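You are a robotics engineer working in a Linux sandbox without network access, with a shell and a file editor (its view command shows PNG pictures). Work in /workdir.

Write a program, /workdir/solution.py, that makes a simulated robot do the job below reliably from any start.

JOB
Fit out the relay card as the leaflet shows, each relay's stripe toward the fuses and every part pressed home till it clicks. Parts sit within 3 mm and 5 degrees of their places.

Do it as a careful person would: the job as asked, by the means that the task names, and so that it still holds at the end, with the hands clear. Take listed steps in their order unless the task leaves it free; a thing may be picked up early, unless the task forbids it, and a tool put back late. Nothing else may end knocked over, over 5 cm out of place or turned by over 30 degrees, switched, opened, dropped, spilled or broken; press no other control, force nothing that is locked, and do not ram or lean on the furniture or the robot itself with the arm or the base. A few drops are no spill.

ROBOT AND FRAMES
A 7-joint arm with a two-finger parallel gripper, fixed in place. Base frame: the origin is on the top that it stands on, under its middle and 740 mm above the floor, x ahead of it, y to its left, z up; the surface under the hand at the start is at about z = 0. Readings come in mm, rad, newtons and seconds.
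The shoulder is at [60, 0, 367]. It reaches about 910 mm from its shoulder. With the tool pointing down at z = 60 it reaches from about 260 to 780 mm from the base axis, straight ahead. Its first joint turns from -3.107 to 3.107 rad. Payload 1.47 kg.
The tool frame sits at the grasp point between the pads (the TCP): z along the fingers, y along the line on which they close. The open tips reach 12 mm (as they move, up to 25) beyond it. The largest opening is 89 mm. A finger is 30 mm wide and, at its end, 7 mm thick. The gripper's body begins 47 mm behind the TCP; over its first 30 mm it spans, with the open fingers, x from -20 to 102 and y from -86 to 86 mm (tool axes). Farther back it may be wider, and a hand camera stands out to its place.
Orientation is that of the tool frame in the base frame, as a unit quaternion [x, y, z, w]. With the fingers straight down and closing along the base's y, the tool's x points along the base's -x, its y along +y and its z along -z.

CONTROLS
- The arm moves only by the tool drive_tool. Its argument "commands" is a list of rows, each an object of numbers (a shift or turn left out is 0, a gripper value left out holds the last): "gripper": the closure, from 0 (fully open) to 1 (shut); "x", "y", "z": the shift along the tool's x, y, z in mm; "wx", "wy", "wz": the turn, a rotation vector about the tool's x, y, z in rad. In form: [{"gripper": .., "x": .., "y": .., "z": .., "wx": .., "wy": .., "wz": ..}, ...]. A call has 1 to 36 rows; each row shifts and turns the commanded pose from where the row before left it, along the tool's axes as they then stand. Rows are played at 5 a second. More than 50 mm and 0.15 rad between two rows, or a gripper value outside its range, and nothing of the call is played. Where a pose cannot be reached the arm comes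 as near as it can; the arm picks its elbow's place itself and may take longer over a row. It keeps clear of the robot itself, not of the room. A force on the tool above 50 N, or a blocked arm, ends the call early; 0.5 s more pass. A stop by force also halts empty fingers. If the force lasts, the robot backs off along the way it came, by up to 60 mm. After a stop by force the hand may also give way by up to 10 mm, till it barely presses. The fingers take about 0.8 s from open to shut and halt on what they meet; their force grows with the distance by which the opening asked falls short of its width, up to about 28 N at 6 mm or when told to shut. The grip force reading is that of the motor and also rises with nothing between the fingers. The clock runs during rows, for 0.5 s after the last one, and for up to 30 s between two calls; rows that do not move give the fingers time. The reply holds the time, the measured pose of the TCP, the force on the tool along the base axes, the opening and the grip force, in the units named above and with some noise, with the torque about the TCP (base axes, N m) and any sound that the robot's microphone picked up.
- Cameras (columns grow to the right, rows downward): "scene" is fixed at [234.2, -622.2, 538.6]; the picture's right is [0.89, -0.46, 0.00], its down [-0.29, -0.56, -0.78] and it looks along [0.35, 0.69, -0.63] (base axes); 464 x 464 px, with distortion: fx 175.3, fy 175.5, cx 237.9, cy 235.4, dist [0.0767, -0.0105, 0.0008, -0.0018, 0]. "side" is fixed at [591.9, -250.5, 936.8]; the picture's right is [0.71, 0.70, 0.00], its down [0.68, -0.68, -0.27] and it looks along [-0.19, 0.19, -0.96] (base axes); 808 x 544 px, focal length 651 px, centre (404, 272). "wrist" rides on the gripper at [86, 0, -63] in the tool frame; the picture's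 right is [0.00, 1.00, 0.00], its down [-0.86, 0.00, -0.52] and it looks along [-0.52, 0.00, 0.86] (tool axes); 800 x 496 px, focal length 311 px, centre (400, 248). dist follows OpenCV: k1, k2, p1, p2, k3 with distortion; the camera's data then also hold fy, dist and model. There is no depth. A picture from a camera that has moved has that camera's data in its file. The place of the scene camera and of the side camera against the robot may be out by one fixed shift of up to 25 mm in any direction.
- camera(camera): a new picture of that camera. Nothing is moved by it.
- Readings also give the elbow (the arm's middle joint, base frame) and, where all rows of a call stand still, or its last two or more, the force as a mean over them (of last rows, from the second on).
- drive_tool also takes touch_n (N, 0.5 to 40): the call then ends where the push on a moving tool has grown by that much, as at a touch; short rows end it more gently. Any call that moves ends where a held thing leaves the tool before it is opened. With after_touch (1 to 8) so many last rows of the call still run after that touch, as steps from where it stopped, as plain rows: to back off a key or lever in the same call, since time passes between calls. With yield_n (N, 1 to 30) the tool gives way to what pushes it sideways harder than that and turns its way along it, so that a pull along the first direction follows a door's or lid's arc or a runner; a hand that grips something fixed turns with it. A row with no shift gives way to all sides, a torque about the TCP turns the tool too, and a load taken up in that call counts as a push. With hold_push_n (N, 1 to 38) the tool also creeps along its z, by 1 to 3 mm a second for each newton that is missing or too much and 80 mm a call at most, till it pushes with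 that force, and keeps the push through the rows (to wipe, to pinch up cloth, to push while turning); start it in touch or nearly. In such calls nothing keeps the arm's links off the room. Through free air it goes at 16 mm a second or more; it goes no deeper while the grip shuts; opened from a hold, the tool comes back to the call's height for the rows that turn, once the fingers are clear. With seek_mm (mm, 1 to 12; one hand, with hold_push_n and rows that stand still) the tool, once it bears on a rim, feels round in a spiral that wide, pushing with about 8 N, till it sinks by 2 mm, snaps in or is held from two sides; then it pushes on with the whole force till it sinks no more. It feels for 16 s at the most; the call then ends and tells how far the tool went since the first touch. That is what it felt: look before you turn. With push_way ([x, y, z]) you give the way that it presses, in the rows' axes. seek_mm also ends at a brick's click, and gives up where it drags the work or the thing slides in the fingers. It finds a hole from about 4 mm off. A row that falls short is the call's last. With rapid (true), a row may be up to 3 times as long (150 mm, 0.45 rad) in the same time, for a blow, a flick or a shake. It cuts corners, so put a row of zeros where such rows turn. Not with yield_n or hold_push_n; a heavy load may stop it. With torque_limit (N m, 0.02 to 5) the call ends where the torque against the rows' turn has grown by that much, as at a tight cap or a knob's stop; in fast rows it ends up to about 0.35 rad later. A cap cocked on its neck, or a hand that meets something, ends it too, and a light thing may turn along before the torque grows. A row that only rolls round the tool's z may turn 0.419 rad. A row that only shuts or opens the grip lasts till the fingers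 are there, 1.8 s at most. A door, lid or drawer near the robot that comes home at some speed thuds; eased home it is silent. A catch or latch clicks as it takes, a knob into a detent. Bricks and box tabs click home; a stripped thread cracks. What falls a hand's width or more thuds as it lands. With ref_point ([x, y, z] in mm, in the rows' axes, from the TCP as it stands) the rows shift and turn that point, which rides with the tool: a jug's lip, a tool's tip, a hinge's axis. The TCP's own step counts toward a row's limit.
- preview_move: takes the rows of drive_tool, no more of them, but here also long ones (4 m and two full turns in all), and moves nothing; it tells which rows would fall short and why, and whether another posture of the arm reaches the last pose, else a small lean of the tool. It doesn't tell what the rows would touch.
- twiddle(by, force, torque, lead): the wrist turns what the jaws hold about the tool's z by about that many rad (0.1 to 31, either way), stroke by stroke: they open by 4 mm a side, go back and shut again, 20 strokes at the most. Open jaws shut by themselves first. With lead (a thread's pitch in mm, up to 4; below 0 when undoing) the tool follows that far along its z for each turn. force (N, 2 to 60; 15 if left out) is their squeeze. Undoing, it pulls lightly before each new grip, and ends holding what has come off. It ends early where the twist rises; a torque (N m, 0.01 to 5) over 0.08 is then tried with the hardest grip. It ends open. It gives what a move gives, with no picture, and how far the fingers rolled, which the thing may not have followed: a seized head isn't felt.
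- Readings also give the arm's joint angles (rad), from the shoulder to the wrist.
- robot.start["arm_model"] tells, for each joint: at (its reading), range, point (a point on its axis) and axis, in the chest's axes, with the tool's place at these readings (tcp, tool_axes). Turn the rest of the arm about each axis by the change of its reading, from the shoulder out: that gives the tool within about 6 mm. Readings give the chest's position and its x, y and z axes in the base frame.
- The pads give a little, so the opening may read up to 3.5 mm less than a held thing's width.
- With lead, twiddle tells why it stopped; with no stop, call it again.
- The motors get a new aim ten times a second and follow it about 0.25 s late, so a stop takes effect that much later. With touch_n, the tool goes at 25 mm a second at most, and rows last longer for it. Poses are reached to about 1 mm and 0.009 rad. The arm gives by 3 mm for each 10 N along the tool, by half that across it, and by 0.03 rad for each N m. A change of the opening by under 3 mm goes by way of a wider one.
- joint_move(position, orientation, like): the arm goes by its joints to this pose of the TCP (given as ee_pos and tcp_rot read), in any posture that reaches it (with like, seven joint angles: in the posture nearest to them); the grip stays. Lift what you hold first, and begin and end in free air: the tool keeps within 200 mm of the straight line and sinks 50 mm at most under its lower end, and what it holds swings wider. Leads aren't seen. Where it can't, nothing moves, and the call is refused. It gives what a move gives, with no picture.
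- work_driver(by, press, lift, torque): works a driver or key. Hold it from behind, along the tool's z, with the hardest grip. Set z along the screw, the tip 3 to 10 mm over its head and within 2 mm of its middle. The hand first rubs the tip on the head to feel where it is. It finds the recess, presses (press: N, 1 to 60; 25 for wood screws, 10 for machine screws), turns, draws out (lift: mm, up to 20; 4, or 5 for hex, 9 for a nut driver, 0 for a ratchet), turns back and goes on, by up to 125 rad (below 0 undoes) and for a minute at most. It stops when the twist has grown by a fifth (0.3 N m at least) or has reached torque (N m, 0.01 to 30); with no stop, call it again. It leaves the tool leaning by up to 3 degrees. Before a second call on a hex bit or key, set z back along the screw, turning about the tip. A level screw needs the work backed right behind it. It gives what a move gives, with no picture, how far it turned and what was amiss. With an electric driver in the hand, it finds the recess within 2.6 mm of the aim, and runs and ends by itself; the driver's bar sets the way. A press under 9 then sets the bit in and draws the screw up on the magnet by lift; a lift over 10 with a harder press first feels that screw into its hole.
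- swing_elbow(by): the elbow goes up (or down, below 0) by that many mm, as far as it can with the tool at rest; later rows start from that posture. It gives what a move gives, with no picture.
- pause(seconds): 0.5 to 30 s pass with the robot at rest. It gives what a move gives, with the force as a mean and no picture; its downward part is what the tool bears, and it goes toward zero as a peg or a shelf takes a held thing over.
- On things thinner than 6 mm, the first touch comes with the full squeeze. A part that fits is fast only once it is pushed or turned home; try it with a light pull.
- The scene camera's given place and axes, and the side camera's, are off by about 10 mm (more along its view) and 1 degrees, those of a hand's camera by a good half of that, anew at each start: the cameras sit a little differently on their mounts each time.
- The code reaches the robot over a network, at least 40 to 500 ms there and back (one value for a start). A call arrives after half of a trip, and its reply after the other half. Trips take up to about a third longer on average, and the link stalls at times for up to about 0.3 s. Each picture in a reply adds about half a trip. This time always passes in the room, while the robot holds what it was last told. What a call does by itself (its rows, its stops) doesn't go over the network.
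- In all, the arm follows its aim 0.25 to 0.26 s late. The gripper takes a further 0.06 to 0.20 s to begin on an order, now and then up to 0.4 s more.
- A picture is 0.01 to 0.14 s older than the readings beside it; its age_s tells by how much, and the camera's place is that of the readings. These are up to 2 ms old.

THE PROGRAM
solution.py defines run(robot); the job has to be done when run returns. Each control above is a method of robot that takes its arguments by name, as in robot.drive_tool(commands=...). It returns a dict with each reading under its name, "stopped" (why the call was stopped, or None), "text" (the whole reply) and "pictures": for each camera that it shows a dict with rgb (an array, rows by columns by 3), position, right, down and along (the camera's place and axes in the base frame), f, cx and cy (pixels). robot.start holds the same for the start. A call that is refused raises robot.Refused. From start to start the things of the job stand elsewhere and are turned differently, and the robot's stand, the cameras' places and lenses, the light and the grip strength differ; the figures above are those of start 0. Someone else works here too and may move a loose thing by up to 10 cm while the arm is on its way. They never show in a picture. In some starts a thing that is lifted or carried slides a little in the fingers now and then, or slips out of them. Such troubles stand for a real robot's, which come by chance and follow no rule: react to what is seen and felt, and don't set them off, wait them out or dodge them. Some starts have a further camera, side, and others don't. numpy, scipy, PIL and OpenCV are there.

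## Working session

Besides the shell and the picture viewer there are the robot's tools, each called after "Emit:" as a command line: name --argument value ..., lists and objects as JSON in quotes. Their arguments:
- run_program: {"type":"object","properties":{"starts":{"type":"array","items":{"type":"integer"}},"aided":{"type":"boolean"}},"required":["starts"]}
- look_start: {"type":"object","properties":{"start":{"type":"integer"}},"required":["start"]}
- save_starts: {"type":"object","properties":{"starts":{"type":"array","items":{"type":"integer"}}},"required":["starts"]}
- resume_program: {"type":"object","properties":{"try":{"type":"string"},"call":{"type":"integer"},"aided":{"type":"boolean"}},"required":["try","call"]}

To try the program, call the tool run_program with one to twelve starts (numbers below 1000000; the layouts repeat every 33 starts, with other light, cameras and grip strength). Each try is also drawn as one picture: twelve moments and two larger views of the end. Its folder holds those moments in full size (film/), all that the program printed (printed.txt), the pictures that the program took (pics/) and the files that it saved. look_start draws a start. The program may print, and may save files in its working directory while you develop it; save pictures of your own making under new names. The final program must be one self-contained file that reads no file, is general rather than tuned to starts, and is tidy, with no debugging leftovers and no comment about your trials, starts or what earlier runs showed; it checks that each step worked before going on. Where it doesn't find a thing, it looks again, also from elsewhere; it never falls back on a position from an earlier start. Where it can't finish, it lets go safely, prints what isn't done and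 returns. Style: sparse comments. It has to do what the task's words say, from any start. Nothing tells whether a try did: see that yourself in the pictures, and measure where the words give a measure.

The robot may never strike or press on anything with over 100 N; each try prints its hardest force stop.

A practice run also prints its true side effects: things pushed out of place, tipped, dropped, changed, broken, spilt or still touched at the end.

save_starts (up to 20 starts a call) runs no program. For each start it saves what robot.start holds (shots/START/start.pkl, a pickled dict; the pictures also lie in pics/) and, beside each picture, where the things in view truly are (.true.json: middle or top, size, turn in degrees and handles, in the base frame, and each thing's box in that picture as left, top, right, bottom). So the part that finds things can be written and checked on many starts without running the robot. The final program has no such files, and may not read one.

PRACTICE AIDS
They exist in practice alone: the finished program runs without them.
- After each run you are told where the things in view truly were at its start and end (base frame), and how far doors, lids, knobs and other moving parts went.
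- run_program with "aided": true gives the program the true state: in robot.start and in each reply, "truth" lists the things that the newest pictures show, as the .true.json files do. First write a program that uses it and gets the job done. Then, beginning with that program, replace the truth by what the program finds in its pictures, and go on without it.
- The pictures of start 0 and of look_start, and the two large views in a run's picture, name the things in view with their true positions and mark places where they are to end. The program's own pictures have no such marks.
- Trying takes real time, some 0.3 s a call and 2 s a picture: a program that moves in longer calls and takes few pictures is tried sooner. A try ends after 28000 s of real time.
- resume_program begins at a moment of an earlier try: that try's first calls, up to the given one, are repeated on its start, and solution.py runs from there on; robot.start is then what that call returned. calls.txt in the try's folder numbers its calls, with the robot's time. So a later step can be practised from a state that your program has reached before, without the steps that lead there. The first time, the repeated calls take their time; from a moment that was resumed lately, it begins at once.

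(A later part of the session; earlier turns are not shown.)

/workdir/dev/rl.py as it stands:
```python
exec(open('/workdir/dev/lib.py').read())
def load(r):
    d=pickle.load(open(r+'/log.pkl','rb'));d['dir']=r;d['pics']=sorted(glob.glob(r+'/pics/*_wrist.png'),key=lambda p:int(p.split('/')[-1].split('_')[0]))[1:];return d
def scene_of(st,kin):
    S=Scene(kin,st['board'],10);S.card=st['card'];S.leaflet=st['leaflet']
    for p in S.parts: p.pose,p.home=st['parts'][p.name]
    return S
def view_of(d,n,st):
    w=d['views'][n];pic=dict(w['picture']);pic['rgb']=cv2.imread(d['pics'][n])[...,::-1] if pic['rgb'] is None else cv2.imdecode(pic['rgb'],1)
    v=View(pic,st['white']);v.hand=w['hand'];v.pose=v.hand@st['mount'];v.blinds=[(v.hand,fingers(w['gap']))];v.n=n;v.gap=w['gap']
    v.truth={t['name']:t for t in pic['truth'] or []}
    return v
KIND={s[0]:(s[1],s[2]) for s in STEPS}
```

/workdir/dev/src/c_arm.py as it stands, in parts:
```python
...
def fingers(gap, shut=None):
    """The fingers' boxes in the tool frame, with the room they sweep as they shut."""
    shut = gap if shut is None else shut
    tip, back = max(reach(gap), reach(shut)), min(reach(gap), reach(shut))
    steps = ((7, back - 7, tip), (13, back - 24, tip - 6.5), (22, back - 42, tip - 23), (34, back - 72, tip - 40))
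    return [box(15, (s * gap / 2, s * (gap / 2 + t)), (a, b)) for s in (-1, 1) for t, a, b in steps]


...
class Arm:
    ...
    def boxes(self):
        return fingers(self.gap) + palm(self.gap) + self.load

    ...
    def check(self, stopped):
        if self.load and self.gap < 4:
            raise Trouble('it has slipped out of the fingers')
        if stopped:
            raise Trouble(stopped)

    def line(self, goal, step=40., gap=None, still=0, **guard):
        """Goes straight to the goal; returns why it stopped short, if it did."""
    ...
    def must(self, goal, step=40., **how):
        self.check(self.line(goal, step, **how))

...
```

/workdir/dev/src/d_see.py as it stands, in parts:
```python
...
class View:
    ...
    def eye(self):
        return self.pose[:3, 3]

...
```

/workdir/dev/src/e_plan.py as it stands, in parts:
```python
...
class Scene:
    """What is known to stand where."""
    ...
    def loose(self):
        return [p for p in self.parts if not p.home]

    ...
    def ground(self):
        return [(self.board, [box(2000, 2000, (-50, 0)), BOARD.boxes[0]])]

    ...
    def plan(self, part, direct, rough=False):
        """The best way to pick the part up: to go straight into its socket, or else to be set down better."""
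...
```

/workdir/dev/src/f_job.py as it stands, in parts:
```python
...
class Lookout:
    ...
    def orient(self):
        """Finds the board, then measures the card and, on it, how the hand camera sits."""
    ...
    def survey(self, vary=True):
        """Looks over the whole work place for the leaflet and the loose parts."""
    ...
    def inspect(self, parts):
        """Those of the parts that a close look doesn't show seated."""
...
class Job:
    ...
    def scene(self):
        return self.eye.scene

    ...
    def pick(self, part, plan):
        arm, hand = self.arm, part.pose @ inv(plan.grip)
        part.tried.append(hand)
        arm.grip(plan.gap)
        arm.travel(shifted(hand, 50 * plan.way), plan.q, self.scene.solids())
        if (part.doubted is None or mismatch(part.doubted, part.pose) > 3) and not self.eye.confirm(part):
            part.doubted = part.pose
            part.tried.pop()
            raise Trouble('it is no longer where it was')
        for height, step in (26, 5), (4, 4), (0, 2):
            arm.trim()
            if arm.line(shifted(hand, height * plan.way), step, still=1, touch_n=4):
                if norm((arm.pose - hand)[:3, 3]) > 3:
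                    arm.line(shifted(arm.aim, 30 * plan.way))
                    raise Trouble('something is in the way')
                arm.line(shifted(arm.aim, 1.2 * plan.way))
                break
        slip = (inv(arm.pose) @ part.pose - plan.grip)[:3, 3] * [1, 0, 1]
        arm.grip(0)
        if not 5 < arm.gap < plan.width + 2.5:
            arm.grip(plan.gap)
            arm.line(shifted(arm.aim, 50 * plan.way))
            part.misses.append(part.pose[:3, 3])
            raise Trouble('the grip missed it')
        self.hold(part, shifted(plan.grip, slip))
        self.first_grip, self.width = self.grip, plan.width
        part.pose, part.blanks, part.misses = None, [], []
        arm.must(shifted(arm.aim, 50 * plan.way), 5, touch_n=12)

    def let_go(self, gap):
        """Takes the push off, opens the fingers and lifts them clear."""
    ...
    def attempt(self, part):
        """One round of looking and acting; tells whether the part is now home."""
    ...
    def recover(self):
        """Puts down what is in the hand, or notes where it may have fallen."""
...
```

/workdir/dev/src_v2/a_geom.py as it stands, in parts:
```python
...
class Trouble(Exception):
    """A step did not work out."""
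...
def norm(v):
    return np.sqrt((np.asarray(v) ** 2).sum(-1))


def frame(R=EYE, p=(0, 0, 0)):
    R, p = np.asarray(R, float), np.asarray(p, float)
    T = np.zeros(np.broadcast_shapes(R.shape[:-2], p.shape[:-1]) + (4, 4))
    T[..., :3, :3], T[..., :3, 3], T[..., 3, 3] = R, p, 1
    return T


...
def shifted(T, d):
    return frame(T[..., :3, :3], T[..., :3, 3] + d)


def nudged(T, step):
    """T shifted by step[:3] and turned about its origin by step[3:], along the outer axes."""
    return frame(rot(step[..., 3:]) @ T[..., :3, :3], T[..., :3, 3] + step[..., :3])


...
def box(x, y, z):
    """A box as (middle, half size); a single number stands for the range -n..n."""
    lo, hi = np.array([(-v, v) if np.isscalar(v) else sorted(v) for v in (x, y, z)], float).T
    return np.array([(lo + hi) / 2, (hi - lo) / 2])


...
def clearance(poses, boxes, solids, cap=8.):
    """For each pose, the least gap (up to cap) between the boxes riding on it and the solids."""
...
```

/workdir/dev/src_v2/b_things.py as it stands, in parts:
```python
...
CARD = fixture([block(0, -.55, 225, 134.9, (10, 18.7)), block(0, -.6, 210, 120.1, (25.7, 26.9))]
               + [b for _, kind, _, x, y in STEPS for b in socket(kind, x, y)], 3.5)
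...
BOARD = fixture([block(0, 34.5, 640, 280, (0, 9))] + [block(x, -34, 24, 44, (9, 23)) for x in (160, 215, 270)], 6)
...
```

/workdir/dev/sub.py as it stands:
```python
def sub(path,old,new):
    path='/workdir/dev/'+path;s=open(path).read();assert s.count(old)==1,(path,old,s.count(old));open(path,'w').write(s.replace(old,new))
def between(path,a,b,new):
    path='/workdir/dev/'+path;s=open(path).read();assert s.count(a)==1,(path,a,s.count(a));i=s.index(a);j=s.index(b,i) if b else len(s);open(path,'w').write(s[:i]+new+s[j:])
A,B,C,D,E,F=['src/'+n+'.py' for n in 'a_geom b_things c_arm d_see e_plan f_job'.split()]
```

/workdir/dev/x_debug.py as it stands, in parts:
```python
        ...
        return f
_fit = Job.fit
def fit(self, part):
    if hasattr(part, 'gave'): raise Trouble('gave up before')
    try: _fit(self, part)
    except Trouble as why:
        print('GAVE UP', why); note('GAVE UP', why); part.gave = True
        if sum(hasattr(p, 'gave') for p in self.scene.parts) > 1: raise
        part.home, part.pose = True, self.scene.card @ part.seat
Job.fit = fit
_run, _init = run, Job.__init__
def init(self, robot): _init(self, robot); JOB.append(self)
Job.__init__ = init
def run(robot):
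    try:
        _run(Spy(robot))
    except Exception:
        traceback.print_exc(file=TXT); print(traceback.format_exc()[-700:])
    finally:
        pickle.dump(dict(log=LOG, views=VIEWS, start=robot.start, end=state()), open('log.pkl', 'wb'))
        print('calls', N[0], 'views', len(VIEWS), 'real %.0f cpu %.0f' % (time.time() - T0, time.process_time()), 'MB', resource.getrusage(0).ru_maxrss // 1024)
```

```bash
cd /workdir/dev; grep -v 'agreement\|snap V\|REFUSED\|follow_card' ../runs/017_start103/trace.txt | head -150 | cut -c1-170
```

```text
 attempt  short terminal block
  locate  short terminal block
   search  grey [ 435.  -245.6   42. ] [V0 V1 V2] .. -> [T[ 437.1 -243.3   39.2] r[158.6   4.5 -11.7] -0.18 0.00] 1s
   hunt  [V0 V1 V2] .. 0.62 2
    search  grey [ 451.  -261.6   40. ] [V1 V0 V2] .. 4 -> [T[ 452.6 -264.4   39.5] r[-15.9 -54.2 -30. ] 1.07 0.30] 1s
    search  grey [ 483.  -269.6    6. ] [V1 V0 V2] .. 4 -> [T[ 486.4 -265.    -3. ] r[ -13.8 -173.1  -28.8] -0.95 0.00] 1s
    search  grey [ 435.  -229.6   40. ] [V0 V2 V1] .. 4 -> [T[ 437.2 -241.5   40.3] r[177.8   2.6 -13.4] 0.10 0.04] 1s
    search  grey [ 363.  -213.6   16. ] [V2 V0 V1] .. 4 -> [T[ 366.4 -219.4   12.2] r[ 14.  -27.5 168.7] -0.40 0.00] 1s
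    search  grey [ 367.  -337.6   16. ] [V2 V1 V0] .. 4 -> [T[ 369.5 -335.8    9.1] r[ 3.9 15.9 91.2] -0.23 0.00] 1s
   search  grey [ 452.6 -264.4   39.5] [V3 V4 V5] .. -> [T[ 452.4 -264.6   39.8] r[-71.   20.7 132.2] 1.01 0.43] 1s
   hunt  [V3 V4 V5] .. 0.62 2
  plan  short terminal block True -> Plan c7.3 w24 g30 tilt30 at[ 0.   0.  29.1] way[0. 0. 1.] 3s
  pick  short terminal block Plan c7.3 w24 g30 tilt30 at[ 0.   0.  29.1] way[0. 0. 1.]
    likeness 1.18
   confirm  short terminal block -> True 2s
   #27 drive n6 4 [ 441.9 -257.1   92.1] F [-0.4 -0.4 -0.6] g 29.5 0.0  
   #28 drive n7 4 [ 441.6 -258.1   70. ] F [1.  0.5 0.3] g 29.5 0.0  
   #29 drive n4 4 [ 441.7 -258.1   66.3] F [-0.3  0.9  0.3] g 29.5 0.0  
   #30 drive n5  [ 441.7 -258.1   66.5] F [-0.6 -0.4  1.1] g 24.2 28.4  
   #31 drive n10 12 [ 442.1 -257.3  117. ] F [ 0.   0.1 -0.2] g 24.2 27.3  
  insert  short terminal block
   in_hand  grey T[-0.5  0.  29.2] r[  -0. -150.   -0.] V7 -> T[-0.3 -0.  29.4] r[   0.  -150.4    0. ] 0s
   in_hand  grey T[-0.5  0.  29.2] r[  -0. -150.   -0.] V8 -> T[-1.1 -0.  30.6] r[   0.  -151.1    0. ] 0s
   #39 drive n4 12 [ 420.5 -245.7   81.6] F [0.5 0.  0. ] g 24.2 28.0  
   #40 drive n11 9 [ 420.2 -245.6   76.8] F [ 0.9 -0.3  0.4] g 24.2 28.1 @9: touch 
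   drive_home  71.99 8.00
    #41 drive n13 18.6 [ 420.5 -245.7   71.8] F [0.2 1.2 1.4] g 24.2 27.8 @13: touch snap
   =drive_home -> True 8s
   let_go  33.00
    #42 drive n5  [ 420.3 -245.8   71.7] F [ 0.2 -0.7 -0.4] g 33.0 0.1  
   likeness 1.11
  confirm  short terminal block -> True 2s
 =attempt -> True 137s
 attempt  long terminal block
  locate  long terminal block
   search  green [ 610.5 -286.5   25.8] [V10 V11 V12] .. -> [T[ 610.6 -286.5   25.5] r[ -0.9   1.1 169. ] 1.04 0.38] 1s
   hunt  [V10 V11 V12] .. 0.62 2
  plan  long terminal block True -> Plan c0.7 w15 g29 tilt0 at[ 0.   0.  25.7] way[-0.  0.  1.] 4s
  pick  long terminal block Plan c0.7 w15 g29 tilt0 at[ 0.   0.  25.7] way[-0.  0.  1.]
    likeness 1.04
   confirm  long terminal block -> True 2s
   #63 drive n6 4 [ 609.6 -287.    76.3] F [0.5 0.  0.3] g 29.1 0.0  
   #64 drive n7 4 [ 609.6 -287.1   54.5] F [ 0.2  0.4 -0.5] g 29.1 0.0  
   #65 drive n3 4 [ 610.1 -285.6   51.3] F [-0.6 -0.2  0.3] g 29.1 0.0  
   #66 drive n5  [ 610.1 -285.6   51.3] F [ 0.2 -0.3 -0.4] g 15.2 27.9  
   #67 drive n10 12 [ 610.5 -286.   100.8] F [-0.5 -0.1  0.1] g 15.2 27.3  
  insert  long terminal block
   #70 drive n2  [ 391.8 -245.4  147.3] F [-0.2  0.2  0.5] g 0.2 21.9 @2: the held thing left the tool 
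   !! insert Trouble('it has slipped out of the fingers')
  !! attempt Trouble('it has slipped out of the fingers')
 attempt  long terminal block
  locate  long terminal block
   search  green [ 391.8 -245.8   42. ] [V14 V15 V16] .. -> [T[ 390.7 -246.7   31.2] r[ 117.3   -3.9 -134.6] -0.25 0.00] 1s
   hunt  [V14 V15 V16] .. 0.62 2
    search  green [ 335.8 -273.8   16. ] [V16 V14 V15] .. 4 -> [T[ 343.1 -273.5   21.1] r[ -85.4  -28.1 -136.4] 1.10 0.52] 1s
    search  green [ 367.8 -281.8   52. ] [V16 V15 V14] .. 4 -> [T[ 369.7 -279.3   39.2] r[-176.3   -7.8  -10.4] 0.32 0.30] 1s
    search  green [ 387.8 -237.8   28. ] [V14 V16 V15] .. 4 -> [T[ 392.2 -246.9   24.5] r[-178.7   -0.6    4.5] 0.05 0.00] 1s
    search  green [ 531.8 -321.8    6. ] [V16 V14] .. 4 -> [T[ 544.4 -313.3   -5.2] r[  2.6  93.2 -17.9] -0.94 0.00] 1s
    search  green [ 543.8 -297.8    6. ] [V16 V14] .. 4 -> [T[ 540.8 -284.1   -1.6] r[  2.6 103.9   0.8] -0.66 0.00] 1s
    search  green [ 391.8 -301.8    6. ] [V16 V15 V14] .. 4 -> [T[ 384.9 -284.     7.7] r[  8.5 106.6  -0.4] -0.70 0.00] 1s
   search  green [ 343.1 -273.5   21.1] [V17 V18 V19] .. -> [T[ 343.1 -273.7   21.1] r[ -85.7  -28.2 -136.6] 1.15 0.48] 1s
   hunt  [V17 V18 V19] .. 0.62 2
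  plan  long terminal block True -> Plan c7.4 w34 g48 tilt37 at[-12.    0.   29.2] way[-0.1  0.1  1. ] 1s
  pick  long terminal block Plan c7.4 w34 g48 tilt37 at[-12.    0.   29.2] way[-0.1  0.1  1. ]
    likeness 1.21
   confirm  long terminal block -> True 2s
   #100 drive n6 4 [ 343.3 -266.9   77.1] F [ 0.  -0.1 -0.2] g 47.7 0.2  
   #101 drive n7 4 [ 343.9 -267.5   55.5] F [ 0.4 -0.9  0.9] g 47.7 0.0  
   #102 drive n3 4 [ 344.5 -268.8   53. ] F [0.  0.6 0.1] g 47.7 0.0  
   #103 drive n5  [ 344.4 -268.7   53.1] F [0.8 0.1 0.7] g 34.1 27.5  
   #104 drive n10 12 [ 340.7 -261.7  102.9] F [-0.6  0.  -1.1] g 34.1 27.8  
  insert  long terminal block
   in_hand  green T[-12.4   0.   29.9] r[-170.4   -0.    57.9] V21 -> T[-11.6  -0.1  29.7] r[171.7   0.  -53.7] 0s
   #110 drive n5  [ 365.4 -245.    87. ] F [ 0.2  0.7 -0.7] g 34.1 27.8  
   in_hand  green T[-12.4   0.   29.9] r[-170.4   -0.    57.9] V22 -> T[-12.2  -0.1  30.6] r[170.4  -0.  -58. ] 0s
   #112 drive n5 12 [ 363.8 -246.    72.4] F [-0.1  0.5  0.2] g 34.1 28.1  
   #113 drive n11 9 [ 364.1 -246.6   68.1] F [0.2 0.3 0.3] g 34.1 28.1 @7: touch 
   drive_home  62.54 8.00
    #114 drive n14 18.7 [ 363.6 -246.5   62. ] F [-3.7  2.4 14.2] g 34.1 27.8  snap
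   =drive_home -> True 8s
   let_go  43.00
    #115 drive n2  [ 363.9 -246.5   62.3] F [-1.5  1.   2.7] g 34.1 27.7  
    #116 drive n5  [ 364.7 -247.7   62. ] F [-0.1  0.8  0.5] g 43.5 0.0  
   likeness 1.17
  confirm  long terminal block -> True 2s
 =attempt -> True 125s
 inspect  ..
   misfit  orange relay -> 1.28 0s
   likeness 1.19
  seated  orange relay [V24 V25 V26] -> True 1s
   misfit  blue relay -> 3.99 0s
  seated  blue relay [V24 V25 V26] -> False 0s
   misfit  white relay -> 0.71 0s
   likeness 1.31
  seated  white relay [V24 V25 V26] -> True 0s
   misfit  red fuse -> 2.47 0s
   likeness 0.13
  seated  red fuse [V24 V25 V26] -> False 0s
   misfit  yellow fuse -> 3.68 0s
  seated  yellow fuse [V24 V25 V26] -> False 0s
   misfit  green fuse -> 11.65 0s
  seated  green fuse [V24 V25 V26] -> False 0s
   misfit  short terminal block -> 1.17 0s
   likeness 1.00
  seated  short terminal block [V24 V25 V26] -> True 0s
   misfit  long terminal block -> 1.17 0s
   likeness 1.03
  seated  long terminal block [V24 V25 V26] -> True 0s
 =inspect -> [blue relay red fuse yellow fuse green fuse] 23s
 inspect  [blue relay]
   misfit  blue relay -> 26.25 0s
  seated  blue relay [V27 V28 V29] -> False 1s
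 =inspect -> [blue relay] 21s
 inspect  [red fuse]
   misfit  red fuse -> 2.78 0s
  seated  red fuse [V30 V31 V32] -> False 0s
 =inspect -> [red fuse] 20s
 inspect  [yellow fuse]
   misfit  yellow fuse -> 5.82 0s
  seated  yellow fuse [V33 V34 V35] -> False 0s
 =inspect -> [yellow fuse] 19s
 inspect  [green fuse]
   misfit  green fuse -> 12.34 0s
  seated  green fuse [V36 V37 V38] -> False 0s
 =inspect -> [green fuse] 19s
 attempt  blue relay
  locate  blue relay
   search  blue [ 472.  -306.    51.8] [V39 V40 V41] .. -> [T[ 469.  -306.3   43.7] r[ 89.9  72.7 -41.3] -1.11 0.00] 3s
   search  yellow [ 517.  -243.5   55.8] [V39 V40 V41] .. -> [T[ 531.4 -250.9   50.7] r[28.2 83.9 43.7] 0.48 0.46] 1s
   search  green [ 480.3 -244.1   62.4] [V39 V40 V41] .. -> [T[ 495.8 -247.8   59.4] r[ 77.4  19.8 104.1] 0.40 0.30] 1s
   hunt  [V39 V40 V41] .. 0.62 2
    search  yellow [ 540. -246.   40.] [V39 V40 V41] .. 4 -> [T[ 534.2 -247.6   44.9] r[ 4.6 90.6 -5.3] 1.20 0.96] 1s
    search  yellow [ 552. -270.    6.] [V40 V39 V41] .. 4 -> [T[ 551.5 -265.5    7. ] r[ -65.  -106.5   39.9] -1.19 0.00] 1s
    search  yellow [ 552. -222.   16.] [V39 V40 V41] .. 4 -> [T[ 548.4 -239.4   29.6] r[-165.8   10.1   -2.5] -0.27 0.00] 1s
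    search  yellow [ 524. -222.    6.] [V39 V40 V41] .. 4 -> [T[ 525.9 -226.2    9.6] r[ 44.9 170.3 -13.5] -0.64 0.00] 1s
    search  yellow [ 568. -198.    6.] [V39 V40 V41] .. 4 -> [T[ 567.5 -212.3   10.4] r[   8.3   60.2 -112.4] -0.89 0.00] 1s
    search  green [ 504. -238.   52.] [V39 V40 V41] .. 4 -> [T[ 500.4 -246.9   46.6] r[-1.1 76.  -2.2] 1.27 0.85] 1s
    search  green [ 520. -214.   28.] [V39 V40 V41] .. 4 -> [T[ 513.6 -224.8   23.5] r[-63.9  63.6  73. ] 0.37 0.04] 1s
    search  green [ 500. -250.   52.] [V39 V40 V41] .. 4 -> [T[ 500.5 -246.9   46.6] r[-1.  75.9 -2.2] 1.27 0.85] 1s
    search  green [ 404. -262.   28.] [V39 V41 V40] .. 4 -> [T[ 404.3 -253.    43.3] r[35.5 77.6 -2.9] -0.24 0.00] 1s
    search  green [ 408. -234.   28.] [V39 V41 V40] .. 4 -> [T[ 399.1 -246.8   39.6] r[22.7 86.9 -5.3] -0.22 0.00] 1s
    search  green [ 428. -322.   28.] [V41 V39 V40] .. 4 -> [T[ 433.1 -317.8   24.7] r[-2.3 91.4 -4.4] 0.29 0.22] 1s
    search  green [ 428. -274.   52.] [V39 V41 V40] .. 4 -> [T[ 415.  -261.9   52.3] r[  57.9   71.2 -128.4] 0.41 0.35] 1s
   survey 
    find_leaflet T[ 470.4 -275.8   -0.3] r[ -0.    0.  179.8] [V42 V43 V44 V45 V46 V47] -> T[ 453.3 -484.1   -0.3] r[ -0.7 -47.1 171.9] 3s
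    hunt  [V42 V43 V44 V45 V46 V47] .. 0.45 1
     search  blue [ 205.8 -418.7   27.7] [V46 V47 V44] .. 4 -> [T[ 207.5 -417.7   22.5] r[ 23.2 -87.1  21.9] 0.97 0.82] 1s
     search  blue [ 229.9 -406.8   51.7] [V46 V47 V44] .. 4 -> [T[ 214.9 -413.6   29.2] r[47.6 95.6 86.6] 0.43 0.38] 1s
     search  blue [ 177.8 -430.6    5.7] [V46 V47 V44] .. 4 -> [T[ 198.  -425.2   13. ] r[-21.4  88.6  23.8] -0.08 0.00] 1s
     search  blue [ 257.9 -398.9   51.7] [V46 V47 V44] .. 4 -> [T[ 240.4 -402.9   50.5] r[ 50.2  85.7 100.2] -0.05 0.00] 1s
```

View /workdir/runs/017_start103/film.png

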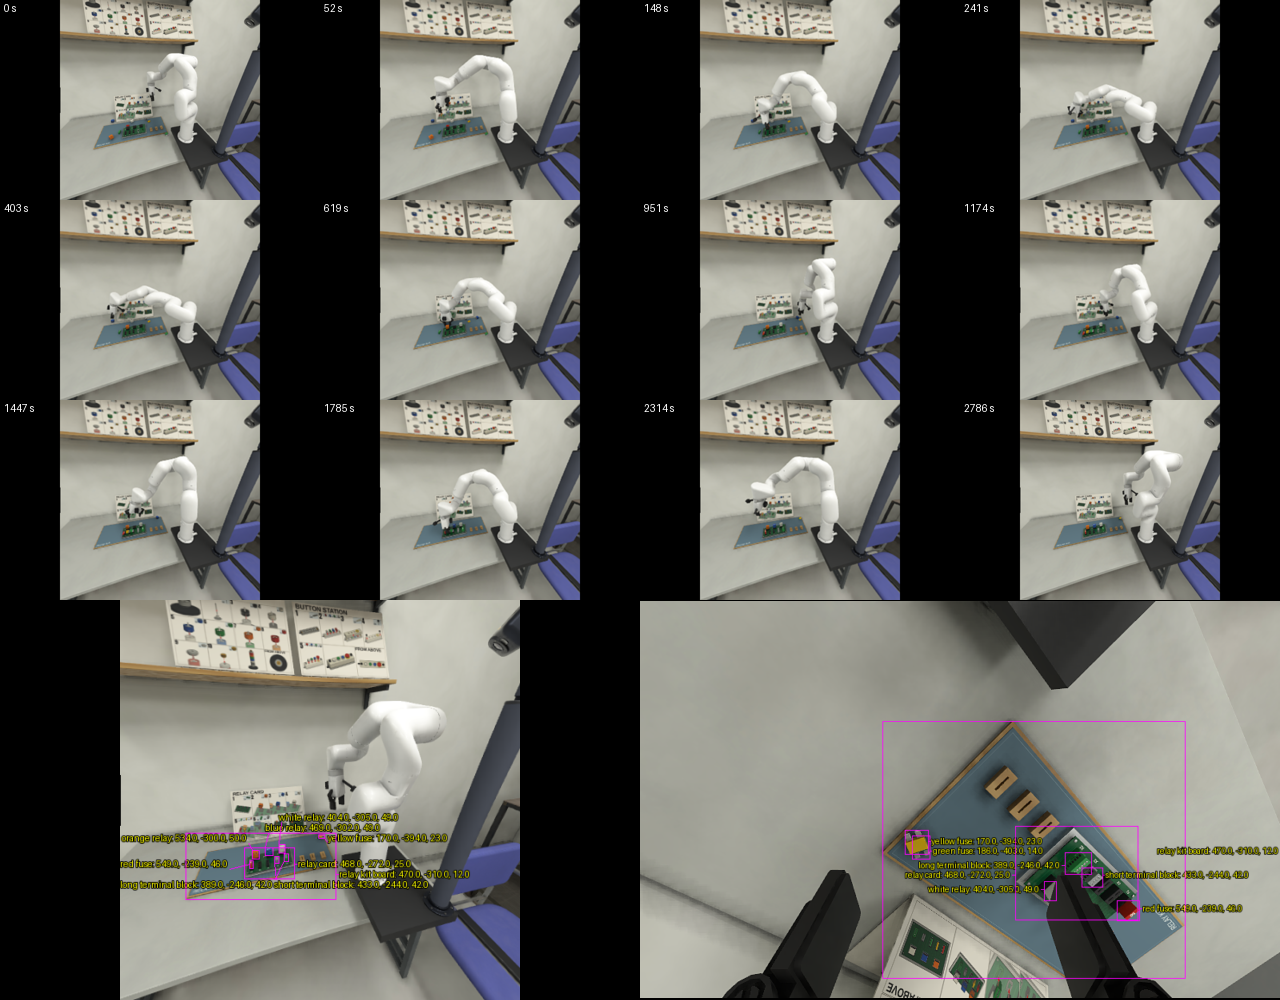

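```bash
cd /workdir/dev; cat > /tmp/t3.py <<'E'
exec(open('/workdir/dev/rl.py').read())
d=load('/workdir/runs/017_start103')
for n in (0,1,2): print({t['name']:t['centre'] for t in d['views'][n]['picture']['truth']})
d=load('/workdir/runs/016_start103')
print({t['name']:t['centre'] for t in d['views'][111]['picture']['truth']})
E
python3 /tmp/t3.py; grep -v 'agreement\|snap V\|REFUSED\|follow_card\|^     search\|^    search\|likeness\|hunt' ../runs/017_start103/trace.txt | awk '/attempt  blue relay/{f=1} f' | cut -c1-150 | head -190
```

```text
{'orange relay': [536.0, -304.0, 50.0], 'blue relay': [212.0, -416.0, 23.0], 'white relay': [406.0, -306.0, 49.0], 'red fuse': [572.0, -245.0, 33.0], 'yellow fuse': [527.0, -247.0, 46.0], 'green fuse': [494.0, -247.0, 46.0], 'short terminal block': [455.0, -266.0, 38.0], 'long terminal block': [610.0, -286.0, 22.0], 'relay card': [471.0, -274.0, 25.0], 'relay kit board': [470.0, -310.0, 12.0], 'relay card leaflet': [452.0, -582.0, 133.0]}
{'orange relay': [536.0, -304.0, 50.0], 'blue relay': [212.0, -416.0, 23.0], 'white relay': [406.0, -306.0, 49.0], 'red fuse': [572.0, -245.0, 33.0], 'yellow fuse': [527.0, -247.0, 46.0], 'green fuse': [494.0, -247.0, 46.0], 'short terminal block': [455.0, -266.0, 38.0], 'long terminal block': [610.0, -286.0, 22.0], 'relay card': [471.0, -274.0, 25.0], 'relay kit board': [470.0, -310.0, 12.0], 'relay card leaflet': [452.0, -582.0, 133.0]}
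{'orange relay': [536.0, -304.0, 50.0], 'blue relay': [212.0, -416.0, 23.0], 'white relay': [406.0, -306.0, 49.0], 'red fuse': [572.0, -245.0, 33.0], 'yellow fuse': [527.0, -247.0, 46.0], 'green fuse': [494.0, -247.0, 46.0], 'short terminal block': [455.0, -266.0, 38.0], 'long terminal block': [610.0, -286.0, 22.0], 'relay card': [471.0, -274.0, 25.0], 'relay kit board': [470.0, -310.0, 12.0], 'relay card leaflet': [452.0, -582.0, 133.0]}
{'orange relay': [535.0, -306.0, 49.0], 'blue relay': [471.0, -306.0, 49.0], 'white relay': [405.0, -306.0, 49.0], 'red fuse': [553.0, -246.0, 46.0], 'yellow fuse': [517.0, -247.0, 46.0], 'green fuse': [481.0, -247.0, 46.0], 'short terminal block': [437.0, -253.0, 48.0], 'long terminal block': [610.0, -286.0, 22.0], 'relay card': [471.0, -275.0, 25.0], 'relay kit board': [470.0, -310.0, 12.0], 'relay card leaflet': [454.0, -583.0, 133.0]}
 attempt  blue relay
  locate  blue relay
   search  blue [ 472.  -306.    51.8] [V39 V40 V41] .. -> [T[ 469.  -306.3   43.7] r[ 89.9  72.7 -41.3] -1.11 0.00] 3s
   search  yellow [ 517.  -243.5   55.8] [V39 V40 V41] .. -> [T[ 531.4 -250.9   50.7] r[28.2 83.9 43.7] 0.48 0.46] 1s
   search  green [ 480.3 -244.1   62.4] [V39 V40 V41] .. -> [T[ 495.8 -247.8   59.4] r[ 77.4  19.8 104.1] 0.40 0.30] 1s
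   survey 
    find_leaflet T[ 470.4 -275.8   -0.3] r[ -0.    0.  179.8] [V42 V43 V44 V45 V46 V47] -> T[ 453.3 -484.1   -0.3] r[ -0.7 -47.1 171.9] 3s
   search  blue [ 207.5 -417.7   22.5] [V48 V49 V50] .. -> [T[ 207.9 -418.1   22.2] r[ 22.5 -87.7  22.9] 1.00 0.79] 1s
  plan  blue relay True -> Plan c3.9 w28 g42 tilt30 at[ 0.   0.  27.5] way[-0.  0.  1.] 1s
  pick  blue relay Plan c3.9 w28 g42 tilt30 at[ 0.   0.  27.5] way[-0.  0.  1.]
   #208 drive n4  [ 188.  -430.7   86.1] F [ 0.2 -0.2 -0.2] g 41.4 0.1  
   confirm  blue relay -> True 2s
   #210 drive n6 4 [ 186.1 -428.8   61.7] F [-0.5 -0.2 -0.5] g 41.4 0.0  
   #211 drive n7 4 [ 187.2 -429.5   40.7] F [-0.4  0.   0.4] g 41.4 0.1  
   #212 drive n4 4 [ 187.4 -430.3   35.4] F [-0.4 -0.3 -0.1] g 41.4 0.0  
   #213 drive n5  [ 187.3 -430.3   35.6] F [ 0.  -0.1  0.6] g 28.3 28.2  
   #214 drive n10 12 [ 187.2 -428.9   84.4] F [-0.5  0.   0. ] g 28.3 27.5  
  insert  blue relay
   in_hand  blue T[ 0.7  0.  27.2] r[-173.9   -0.    46.6] V52 -> T[ 0.8 -0.3 27.3] r[173.5   0.1 -47.3] 0s
   in_hand  blue T[ 0.7  0.  27.2] r[-173.9   -0.    46.6] V53 -> T[ 0.8 -0.3 27.3] r[173.5   0.1 -47.3] 0s
   #222 drive n4 12 [ 457.3 -304.5   91.2] F [ 0.4 -0.3  0.1] g 28.3 27.5  
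   #223 drive n13 9 [ 458.2 -304.7   83.2] F [ 0.5  0.3 -0.2] g 28.3 27.9 @11: touch 
   drive_home  77.69 10.00
    #224 drive n14 19.2 [ 458.  -304.7   77.8] F [ 0.6 -2.6  0.1] g 28.3 28.5 @14: touch snap
   =drive_home -> True 10s
   let_go  37.00
    #225 drive n5  [ 458.1 -303.4   77.4] F [-0.5 -0.3 -0.2] g 37.0 0.1  
  confirm  blue relay -> True 2s
 =attempt -> True 196s
 attempt  red fuse
  locate  red fuse
   search  red [ 569.3 -245.9   38.8] [V55 V56 V57] .. -> [T[ 568.4 -245.5   37.4] r[ -0.6 -41.9   1.2] 1.06 0.76] 1s
   search  yellow [ 534.2 -247.6   44.9] [V55 V56 V57] .. -> [T[ 533.7 -247.5   44.9] r[ 4.4 90.3 -5.7] 1.35 0.88] 1s
   search  green [ 500.5 -246.9   46.6] [V55 V56 V57] .. -> [T[ 500.  -246.8   46.6] r[-1.4 75.  -2.7] 1.13 0.73] 1s
  plan  red fuse True -> Plan c3.3 w29 g43 tilt22 at[-12.   0.  24.] way[-0.  0.  1.] 3s
  pick  red fuse Plan c3.3 w29 g43 tilt22 at[-12.   0.  24.] way[-0.  0.  1.]
   confirm  red fuse -> True 2s
   #243 drive n6 4 [ 571.  -244.9   90.6] F [-0.5  0.7 -0.2] g 43.1 0.2  
   #244 drive n7 4 [ 571.3 -246.1   68. ] F [-0.1 -0.1 -0.5] g 43.1 0.0  
   #245 drive n4 4 [ 571.7 -244.8   63.4] F [-0.5 -0.3  0.3] g 43.1 0.1  
   #246 drive n5  [ 571.7 -244.9   63.3] F [-0.3  0.   0. ] g 28.8 27.8  
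   #247 drive n10 12 [ 572.5 -243.2  113.5] F [-0.1  0.1  0.3] g 28.8 27.7  
  insert  red fuse
   in_hand  red T[-11.9   0.   23.4] r[-176.5   -0.    35.1] V59 -> T[-11.9  -0.1  23.4] r[-176.3    0.1   35.6] 0s
   in_hand  red T[-11.9   0.   23.4] r[-176.5   -0.    35.1] V60 -> T[-11.9  -0.2  23.4] r[-176.3    0.    35.5] 0s
   #254 drive n4 12 [ 573.6 -243.4   83.5] F [-0.4 -1.   0.6] g 28.8 28.0  
   #255 drive n2 12 [ 573.1 -244.4   83.5] F [-0.4  0.4  0.5] g 28.8 28.0  
   #256 drive n15 9 [ 571.7 -243.9   73.6] F [-0.8 -0.3 -0.3] g 28.8 28.2 @14: touch 
   drive_home  68.21 12.00
    #257 drive n14 19.3 [ 572.5 -244.2   67.9] F [-4.2  3.6 13.1] g 28.8 27.7  snap
   =drive_home -> True 9s
   let_go  38.00
    #258 drive n2  [ 572.2 -244.2   68.1] F [ 1.3  2.3 -0.5] g 28.8 27.9  
    #259 drive n5  [ 571.9 -246.1   68.6] F [ 0.4 -0.2 -0.4] g 37.8 0.0  
  confirm  red fuse -> True 2s
 =attempt -> True 108s
 attempt  yellow fuse
  locate  yellow fuse
   search  yellow [ 533.7 -247.5   44.9] [V62 V63 V64] .. -> [T[ 534.  -247.7   45.1] r[ 5.  88.8 -5.3] 1.26 0.90] 1s
   search  green [ 500.  -246.8   46.6] [V62 V63 V64] .. -> [T[ 500.4 -247.    46.6] r[-1.1 75.1 -2.7] 1.13 0.68] 1s
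  plan  yellow fuse True -> None 1s
  plan  yellow fuse False -> Plan c3.4 w29 g43 tilt90 at[ 4.   0.  25.4] way[0. 0. 1.] 1s
  pick  yellow fuse Plan c3.4 w29 g43 tilt90 at[ 4.   0.  25.4] way[0. 0. 1.]
   confirm  yellow fuse -> True 2s
   #277 drive n6 4 [ 528.6 -247.8   95.7] F [-0.3  0.4  0.1] g 42.8 0.0  
   #278 drive n7 4 [ 529.9 -246.7   74.9] F [ 0.   0.3 -0.6] g 42.8 0.1  
   #279 drive n4 4 [ 529.9 -246.8   71.6] F [-0.2 -0.4 -0.4] g 42.8 0.0  
   #280 drive n5  [ 530.3 -247.1   71.6] F [ 0.  -0.1  1.6] g 28.9 28.0  
   #281 drive n10 12 [ 528.6 -246.7  120.5] F [0.1 0.5 0.3] g 28.9 27.5  
  set_down 
   #285 drive n5  [ 183.8 -401.    74.5] F [-0.1  0.7 -0.7] g 28.9 27.9  
   #286 drive n8 3 [ 182.8 -401.6   44.1] F [-0.6  0.2  0.1] g 28.9 26.8  
   #287 drive n18 2.5 [ 182.8 -403.    39.9] F [ 0.1 -0.4 -0.5] g 28.9 27.9 @6: touch 
   let_go  40.90
    #288 drive n5  [ 182.8 -402.9   39.9] F [-0.1 -0.3  0. ] g 40.9 0.1  
    #289 drive n6  [ 183.2 -399.5   84.5] F [-0.2 -0.1  0. ] g 40.9 0.0  
 =attempt -> False 71s
 attempt  yellow fuse
  locate  yellow fuse
   search  yellow [ 179.6 -401.1   13.3] [V66 V67 V68] .. -> [T[ 180.4 -401.5   13.1] r[-111.2   30.2  110.2] 1.36 0.76] 1s
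  plan  yellow fuse True -> Plan c5.4 w29 g43 tilt30 at[-12.   0.  24.] way[0. 0. 1.] 1s
  pick  yellow fuse Plan c5.4 w29 g43 tilt30 at[-12.   0.  24.] way[0. 0. 1.]
   #307 drive n4  [ 167.5 -394.8   85.6] F [ 0.3 -0.1 -0.2] g 42.6 0.0  
   confirm  yellow fuse -> True 2s
   #309 drive n6 4 [ 167.4 -392.6   61.5] F [-0.3  0.3  0.2] g 42.6 0.1  
   #310 drive n7 4 [ 169.2 -394.    39. ] F [ 0.4 -0.4  0.2] g 42.6 0.0  
   #311 drive n3 4 [ 168.2 -394.    35.3] F [ 0.6 -0.1 -0.1] g 42.6 0.2  
   #312 drive n5  [ 168.2 -394.1   35.4] F [-0.1  0.5 -0.1] g 29.1 28.0  
   #313 drive n10 12 [ 167.  -392.8   84.8] F [-0.4 -0.8 -0.3] g 29.1 27.9  
  insert  yellow fuse
   in_hand  yellow T[-12.3   0.   23.4] r[  -0. -150.   -0.] V70 -> T[-11.9  -0.1  23.6] r[   0.  -149.8   -0. ] 0s
   in_hand  yellow T[-12.3   0.   23.4] r[  -0. -150.   -0.] V71 -> T[-12.   -0.1  23.7] r[   0.  -149.9   -0. ] 0s
   #322 drive n4 12 [ 540.5 -244.8   82. ] F [-0.9  0.6  0.1] g 28.6 28.3  
   #323 drive n2 12 [ 539.4 -244.7   81.3] F [ 0.9 -0.2  0.4] g 28.6 28.0  
   #324 drive n15 9 [ 538.3 -244.3   73.8] F [-1.   0.6  0.4] g 28.6 28.1 @10: touch 
   drive_home  65.72 12.00
    #325 drive n16 18.6 [ 538.6 -244.4   71.5] F [ 0.2  0.  -0.1] g 28.6 27.4 @11: touch 
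    #326 drive n17 27.1 [ 539.5 -244.5   65.7] F [-5.7  4.2 22.6] g 28.6 27.5  snap
   =drive_home -> True 21s
   let_go  38.00
    #327 drive n2  [ 539.4 -244.4   65.6] F [ 2.9 -0.9 -2.5] g 28.6 27.9  
    #328 drive n5  [ 538.1 -244.2   67.4] F [-0.5  0.4 -0.4] g 37.9 0.0  
  confirm  yellow fuse -> True 2s
 =attempt -> True 111s
 attempt  green fuse
  locate  green fuse
   search  green [ 500.4 -247.    46.6] [V73 V74 V75] .. -> [T[ 498.6 -246.3   39.3] r[ -1.2 100.1  -0.7] 1.23 0.74] 1s
  plan  green fuse True -> None 1s
  plan  green fuse False -> Plan c2.7 w29 g43 tilt82 at[ 4.   0.  22.6] way[-0.  0.  1.] 1s
  pick  green fuse Plan c2.7 w29 g43 tilt82 at[ 4.   0.  22.6] way[-0.  0.  1.]
   confirm  green fuse -> True 2s
   #347 drive n6 4 [ 502.6 -244.5   88.7] F [-1.  -0.8 -0.8] g 43.0 0.0  
   #348 drive n7 4 [ 500.2 -247.3   65.3] F [-0.4  0.5 -0.5] g 43.0 0.1  
   #349 drive n3 4 [ 500.7 -247.1   62.5] F [-0.3 -0.4 -0.1] g 43.0 0.1  
   #350 drive n5  [ 501.  -244.4   62.8] F [-2.1  4.1  2.2] g 36.0 27.8  
   #351 drive n5  [ 501.  -244.3   62.8] F [0.9 0.1 0.1] g 42.6 0.1  
   !! pick Trouble('the grip missed it')
  !! attempt Trouble('the grip missed it')
 attempt  green fuse
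  locate  green fuse
   search  green [ 498.6 -246.3   39.3] [V77 V78 V79] .. -> [T[ 498.7 -246.4   39.1] r[ -1.3 100.   -0.9] 1.32 0.83] 1s
  plan  green fuse True -> None 1s
  plan  green fuse False -> Plan c3.7 w29 g43 tilt90 at[ 0.   0.  21.2] way[-0.  0.  1.] 1s
  pick  green fuse Plan c3.7 w29 g43 tilt90 at[ 0.   0.  21.2] way[-0.  0.  1.]
   confirm  green fuse -> True 2s
   #370 drive n6 4 [ 502.9 -244.9   87.1] F [-0.4  0.2 -1. ] g 44.0 0.0  
   #371 drive n7 4 [ 501.4 -245.6   63.9] F [-0.6 -0.9  0.3] g 44.0 0.0  
   #372 drive n4 4 [ 502.8 -245.9   59.7] F [-0.1 -0.8 -0.2] g 44.0 0.0  
   #373 drive n5  [ 502.6 -244.2   59.4] F [ 0.7  2.4 -0.5] g 36.0 27.8  
   #374 drive n5  [ 502.3 -245.6   59.6] F [ 0.  -0.6 -0.6] g 42.7 0.1  
   !! pick Trouble('the grip missed it')
  !! attempt Trouble('the grip missed it')
 attempt  green fuse
  locate  green fuse
   search  green [ 498.7 -246.4   39.1] [V81 V82 V83] .. -> [T[ 498.7 -246.4   39.1] r[ -0.8 100.3  -0.5] 1.28 0.83] 1s
  plan  green fuse True -> None 1s
  plan  green fuse False -> Plan c5.0 w29 g43 tilt105 at[-8.   0.  23.3] way[-0.  0.  1.] 2s
  pick  green fuse Plan c5.0 w29 g43 tilt105 at[-8.   0.  23.3] way[-0.  0.  1.]
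   confirm  green fuse -> True 2s
   #391 drive n6 4 [ 504.7 -245.8   90.1] F [-0.2  0.4 -0.2] g 43.2 0.0  
   #392 drive n7 4 [ 505.3 -245.8   66.5] F [0.1 0.7 0.2] g 43.2 0.0  
   #393 drive n3 4 [ 505.2 -247.1   62.8] F [0.4 0.5 0. ] g 43.2 0.0  
   #394 drive n5  [ 506.3 -244.5   66. ] F [-2.8  4.2  7.8] g 28.8 27.9  
   #395 drive n10 12 [ 505.6 -243.4   66.7] F [-1.5  2.7  3.6] g 28.8 27.9 @3: touch 
   !! pick Trouble("stopped in row 3: the force on the tool changed by as much as was asked; the commanded pose now lies on the row's line, as far alo
  !! attempt Trouble("stopped in row 3: the force on the tool changed by as much as was asked; the commanded pose now lies on the row's line, as far a
 #396 drive n5  [ 505.6 -243.5   66.7] F [-0.2  4.8  3.3] g 28.8 28.3  
 #397 drive n3  [ 502.9 -244.3  137.6] F [0.4 1.2 0.3] g 29.0 28.0  pop
 set_down 
  #400 drive n5  [ 178.1 -397.9   71.9] F [-0.7 -0.4  0.5] g 29.0 28.3  
  #401 drive n8 3 [ 178.3 -398.4   43.6] F [ 0.2 -0.3  0.7] g 29.0 28.3 @8: touch 
  let_go  41.00
   #402 drive n5  [ 178.3 -398.4   43.6] F [ 0.4 -0.2 -0.3] g 41.2 0.0  
   #403 drive n6  [ 179.4 -399.2   87.9] F [ 0.1 -0.2  0.4] g 41.2 0.0  
 survey 
  find_leaflet T[ 470.4 -275.8   -0.3] r[ -0.    0.  179.8] [V85 V86 V87 V88 V89 V90] -> T[ 453.1 -484.1   -0.3] r[ -0.8 -47.1 171.8] 3s
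   search  green [ 185.9 -398.6    5.7] [V90 V89 V87] .. 4 -> [T[ 184.4 -399.1    8.4] r[ 38.5 -13.3 146.1] -0.34 0.00] 1s
   search  green [ 198.  -374.7   27.7] [V90 V89 V87] .. 4 -> [T[ 189.1 -374.2   29.2] r[-98.9 -34.4  60. ] 0.07 0.03] 1s
   search  green [ 386.5 -247.5   15.7] [V89 V87 V88] .. 4 -> [T[ 387.4 -246.3   20.8] r[-8.9 87.2  1. ] 0.05 0.00] 1s
   search  green [ 562.4 -284.2   27.7] [V85 V87 V88] .. 4 -> [T[ 561.7 -282.5   38.9] r[  59.6   -0.7 -167.8] 0.36 0.36] 1s
   search  green [ 546.5 -256.1    5.7] [V85 V87 V88] .. 4 -> [T[ 540.4 -252.1    1. ] r[-88.6 -33.  153. ] -0.85 0.00] 1s
   search  green [ 530.6 -232.1   39.7] [V85 V87 V88] .. 4 -> [T[ 530.7 -231.8   40.9] r[ 1.9 88.3 14.6] 0.39 0.29] 1s
   search  green [ 562.3 -312.2   27.7] [V85 V87 V86] .. 4 -> [T[ 564.  -313.5   24.7] r[-112.2  -10.2  139.2] 0.14 0.12] 1s
 attempt  green fuse
  locate  green fuse
   search  green [ 180.1 -399.4   19.2] [V91 V92 V93] .. -> [T[ 186.  -402.5   12.4] r[  1.3  -4.  150.2] -0.28 0.00] 1s
   survey 
    find_leaflet T[ 470.4 -275.8   -0.3] r[ -0.    0.  179.8] [V94 V95 V96 V97 V98 V99] -> T[ 454.5 -483.7   -0.3] r[ -0.7 -47.1 171.9] 3s
   search  green [ 413.2 -256.2   40.2] [V100 V101 V102] .. -> [T[ 399.  -253.5   45.9] r[30.3  0.1 11.3] -0.03 0.00] 1s
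   survey 
    find_leaflet T[ 470.4 -275.8   -0.3] r[ -0.    0.  179.8] [V103 V104 V105 V106 V107 V108] -> T[ 453.5 -485.3   -0.3] r[ -0.8 -47.1 171.9] 3s
   survey 
    find_leaflet T[ 470.4 -275.8   -0.3] r[ -0.    0.  179.8] [V112 V113 V114 V115 V116 V117] -> T[ 453.6 -482.7   -0.3] r[ -0.8 -47.1 171.9] 3s
   survey 
    find_leaflet T[ 470.4 -275.8   -0.3] r[ -0.    0.  179.8] [V121 V122 V123 V124 V125 V126] -> T[ 453.9 -483.    -0.3] r[ -0.9 -47.  171.6] 3s
   survey 
    find_leaflet T[ 470.4 -275.8   -0.3] r[ -0.    0.  179.8] [V130 V131 V132 V133 V134 V135] -> T[ 453.7 -482.8   -0.3] r[ -0.6 -47.2 172.2] 3s
   survey 
    find_leaflet T[ 470.4 -275.8   -0.3] r[ -0.    0.  179.8] [V139 V140 V141 V142 V143 V144] -> T[ 454.1 -483.6   -0.3] r[ -0.8 -47.1 171.9] 3s
   search  green [ 409.9 -252.3   52.6] [V145 V146 V147] .. -> [T[ 405.6 -248.1   48.1] r[ 8.3 98.6 23.6] 0.14 0.12] 1s
   !! locate Trouble('it is not to be found')
  !! attempt Trouble('it is not to be found')
 attempt  green fuse
  locate  green fuse
   survey 
    find_leaflet T[ 470.4 -275.8   -0.3] r[ -0.    0.  179.8] [V148 V149 V150 V151 V152 V153] -> T[ 454.2 -483.    -0.3] r[ -0.8 -47.1 171.8] 3s
   search  green [ 374.7 -253.6   38.7] [V154 V155 V156] .. -> [T[ 374.8 -254.2   39. ] r[-3.6 50.5  0.5] 0.43 0.00] 1s
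   survey 
    find_leaflet T[ 470.4 -275.8   -0.3] r[ -0.    0.  179.8] [V157 V158 V159 V160 V161 V162] -> T[ 454.1 -483.9   -0.3] r[ -0.7 -47.1 172. ] 3s
   survey 
```

```bash
cd /workdir/dev; cat > /tmp/e3.py <<'E'
exec(open('/workdir/dev/sub.py').read())
sub(C,"return [box(15, (s * gap / 2, s * (gap / 2 + t)), (a, b))","return [box(15, (s * shut / 2, s * (gap / 2 + t)), (a, b))")
sub(F,'''        arm.must(shifted(arm.aim, 50 * plan.way), 5, touch_n=12)
''','''        if arm.line(shifted(arm.aim, 50 * plan.way), 5, touch_n=10) and arm.gap > 4:
            self.let_go(plan.gap)
            raise Trouble('it is caught on something')
        arm.check(None)
''')
between(F,'    def fit(self, part):','def run(robot):','''    def fit(self, part):
        for n in range(9):
            try:
                self.recover()
                if n % 4 == 3:
                    self.eye.survey()
                if self.attempt(part):
                    part.home, part.pose = True, self.scene.card @ part.seat
                    return True
            except Trouble as why:
                print(f'{part.name}: {why}')
        self.recover()
        return False

    def work(self):
        self.eye.orient()
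        self.eye.survey(vary=False)
        for _ in range(3):
            for part in self.scene.loose():
                if not self.fit(part):
                    break
            fitted = [p for p in self.scene.parts if p.home]
            for part in self.eye.inspect(fitted) if fitted else ():
                part.home = not self.eye.inspect([part])
            if not self.scene.loose():
                return


''')
between('x_debug.py','_fit = Job.fit','_run, _init','')
E
python3 /tmp/e3.py; cat t_plan.py; cat > t_drop.py <<'E'
exec(open('/workdir/dev/rl.py').read())
rng=np.random.default_rng(0);out=[]
S=Scene(None,frame(),10)
for i,part in enumerate(S.parts):
    n=14;k=part.kind
    solids=S.ground()+[(S.card,CARD.boxes),(S.board,BOARD.boxes[1:])]+[(p.seat,p.kind.boxes) for p in S.parts[:i]]
    T=frame(Rot.random(n,random_state=i).as_matrix(),part.seat[:3,3]*[1,1,0]+np.c_[rng.normal(size=(n,2))*16,np.full(n,95)])
    for r in range(330):
        s=np.array([1.2,1.2,1.2,.1,.1,.1])*(1 if r<200 else .3)
        st=rng.normal(size=(n,10,6))*s*(rng.random((n,10,6))<.6);st[:,0]=0;st[:,1]=[0,0,-s[2],0,0,0]
        tr=nudged(T[:,None],st);c=clearance(tr.reshape(-1,4,4),k.boxes,solids,.1).reshape(n,10)
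        cost=tr[...,2,3]+.15*norm(st[...,:2])+1e3*(c<0)
        T=tr[np.arange(n),cost.argmin(1)]
    out.append(T);print(part.name,T[:,2,3].round())
pickle.dump(out,open('drops.pkl','wb'))
E
time python3 t_drop.py
```

```text
exec(open('lib.py').read())
cal=pickle.load(open('cal.pkl','rb'));fits=pickle.load(open('fits.pkl','rb'))
def desc(S,p,pose,pl):
    if pl is None: return 'NONE'
    H=pose@inv(pl.grip)
    return 'c%.1f w%d g%d lean %.0f/%.0f x%.0f z%.1f up%d'%(pl.cost,pl.width,pl.gap,np.degrees(lean(H))*np.sign(H[2,0]+1e-3),np.degrees(np.arccos(-pl.grip[2,2])),pl.grip[0,3],pl.grip[2,3],pl.way[2]>.99)
for r in runs(*sys.argv[1:3]):
    d=pickle.load(open(r+'/log.pkl','rb'));card,mount=cal[r];kin=Kinematics(d['start'])
    tr={}
    for l in d['log']: tr.update({t['name']:t for t in l['truth']})
    S=Scene(kin,card);S.doubt=10;c=at(inv(card),tr['relay card leaflet']['centre']);S.leaflet=card@flat(c[0],c[1]-96.5,0,0)@SLOPE
    for p in S.parts: p.pose=fits.get((r,p.name))
    print(r[-8:],int(r.split('start')[1])%33)
    for p in S.parts:
        if p.pose is None: continue
        t0=time.time();pl=S.plan(p,True);s=desc(S,p,p.pose,pl)
        if pl is None or p.kind is RELAY and p.pose[2,2]<.9 or pl.cost>8.5:
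            pl=S.plan(p,False) or S.plan(p,False,True);s+=' | stage '+desc(S,p,p.pose,pl)
            if pl:
                P,q=next(S.places(p,pl.grip,pl.width));p.pose=P;s+=' -> %s tilt %.0f '%(at(inv(card),P[:3,3]).round(),np.degrees(np.arccos(P[2,2])))+desc(S,p,P,S.plan(p,True))
        if 'w29 g43 lean 1/90' not in s and '|' in s: print('  ',p.name[:11].ljust(11),'t%3.0f'%np.degrees(np.arccos(p.pose[2,2])),s,'%.0fs'%(time.time()-t0))
        p.pose=card@p.seat
orange relay [55. 54. 60. 46. 47. 54. 40. 41. 54. 23. 32. 55. 55. 48.]
blue relay [41. 23. 55. 32. 48. 47. 55. 28. 55. 55. 55. 64. 46. 55.]
white relay [55. 26. 55. 55. 55. 55. 34. 55. 55. 46. 55. 46. 49. 44.]
red fuse [40. 56. 20. 52. 40. 46. 46. 40. 40. 56. 24. 46. 23. 46.]
yellow fuse [19. 46. 41. 24. 14. 42. 40. 47. 38. 19. 46. 46. 22. 43.]
green fuse [46. 56. 42. 39. 19. 39. 39. 40. 37. 40. 40. 41. 45. 39.]
short terminal block [41. 49. 45. 35. 45. 39. 40. 40. 36. 36. 34. 49. 49. 40.]
long terminal block [36. 34. 27. 54. 42. 44. 21. 26. 40. 17. 54. 34. 54. 44.]
real	0m29.859s
user	0m27.499s
sys	0m0.162s
```

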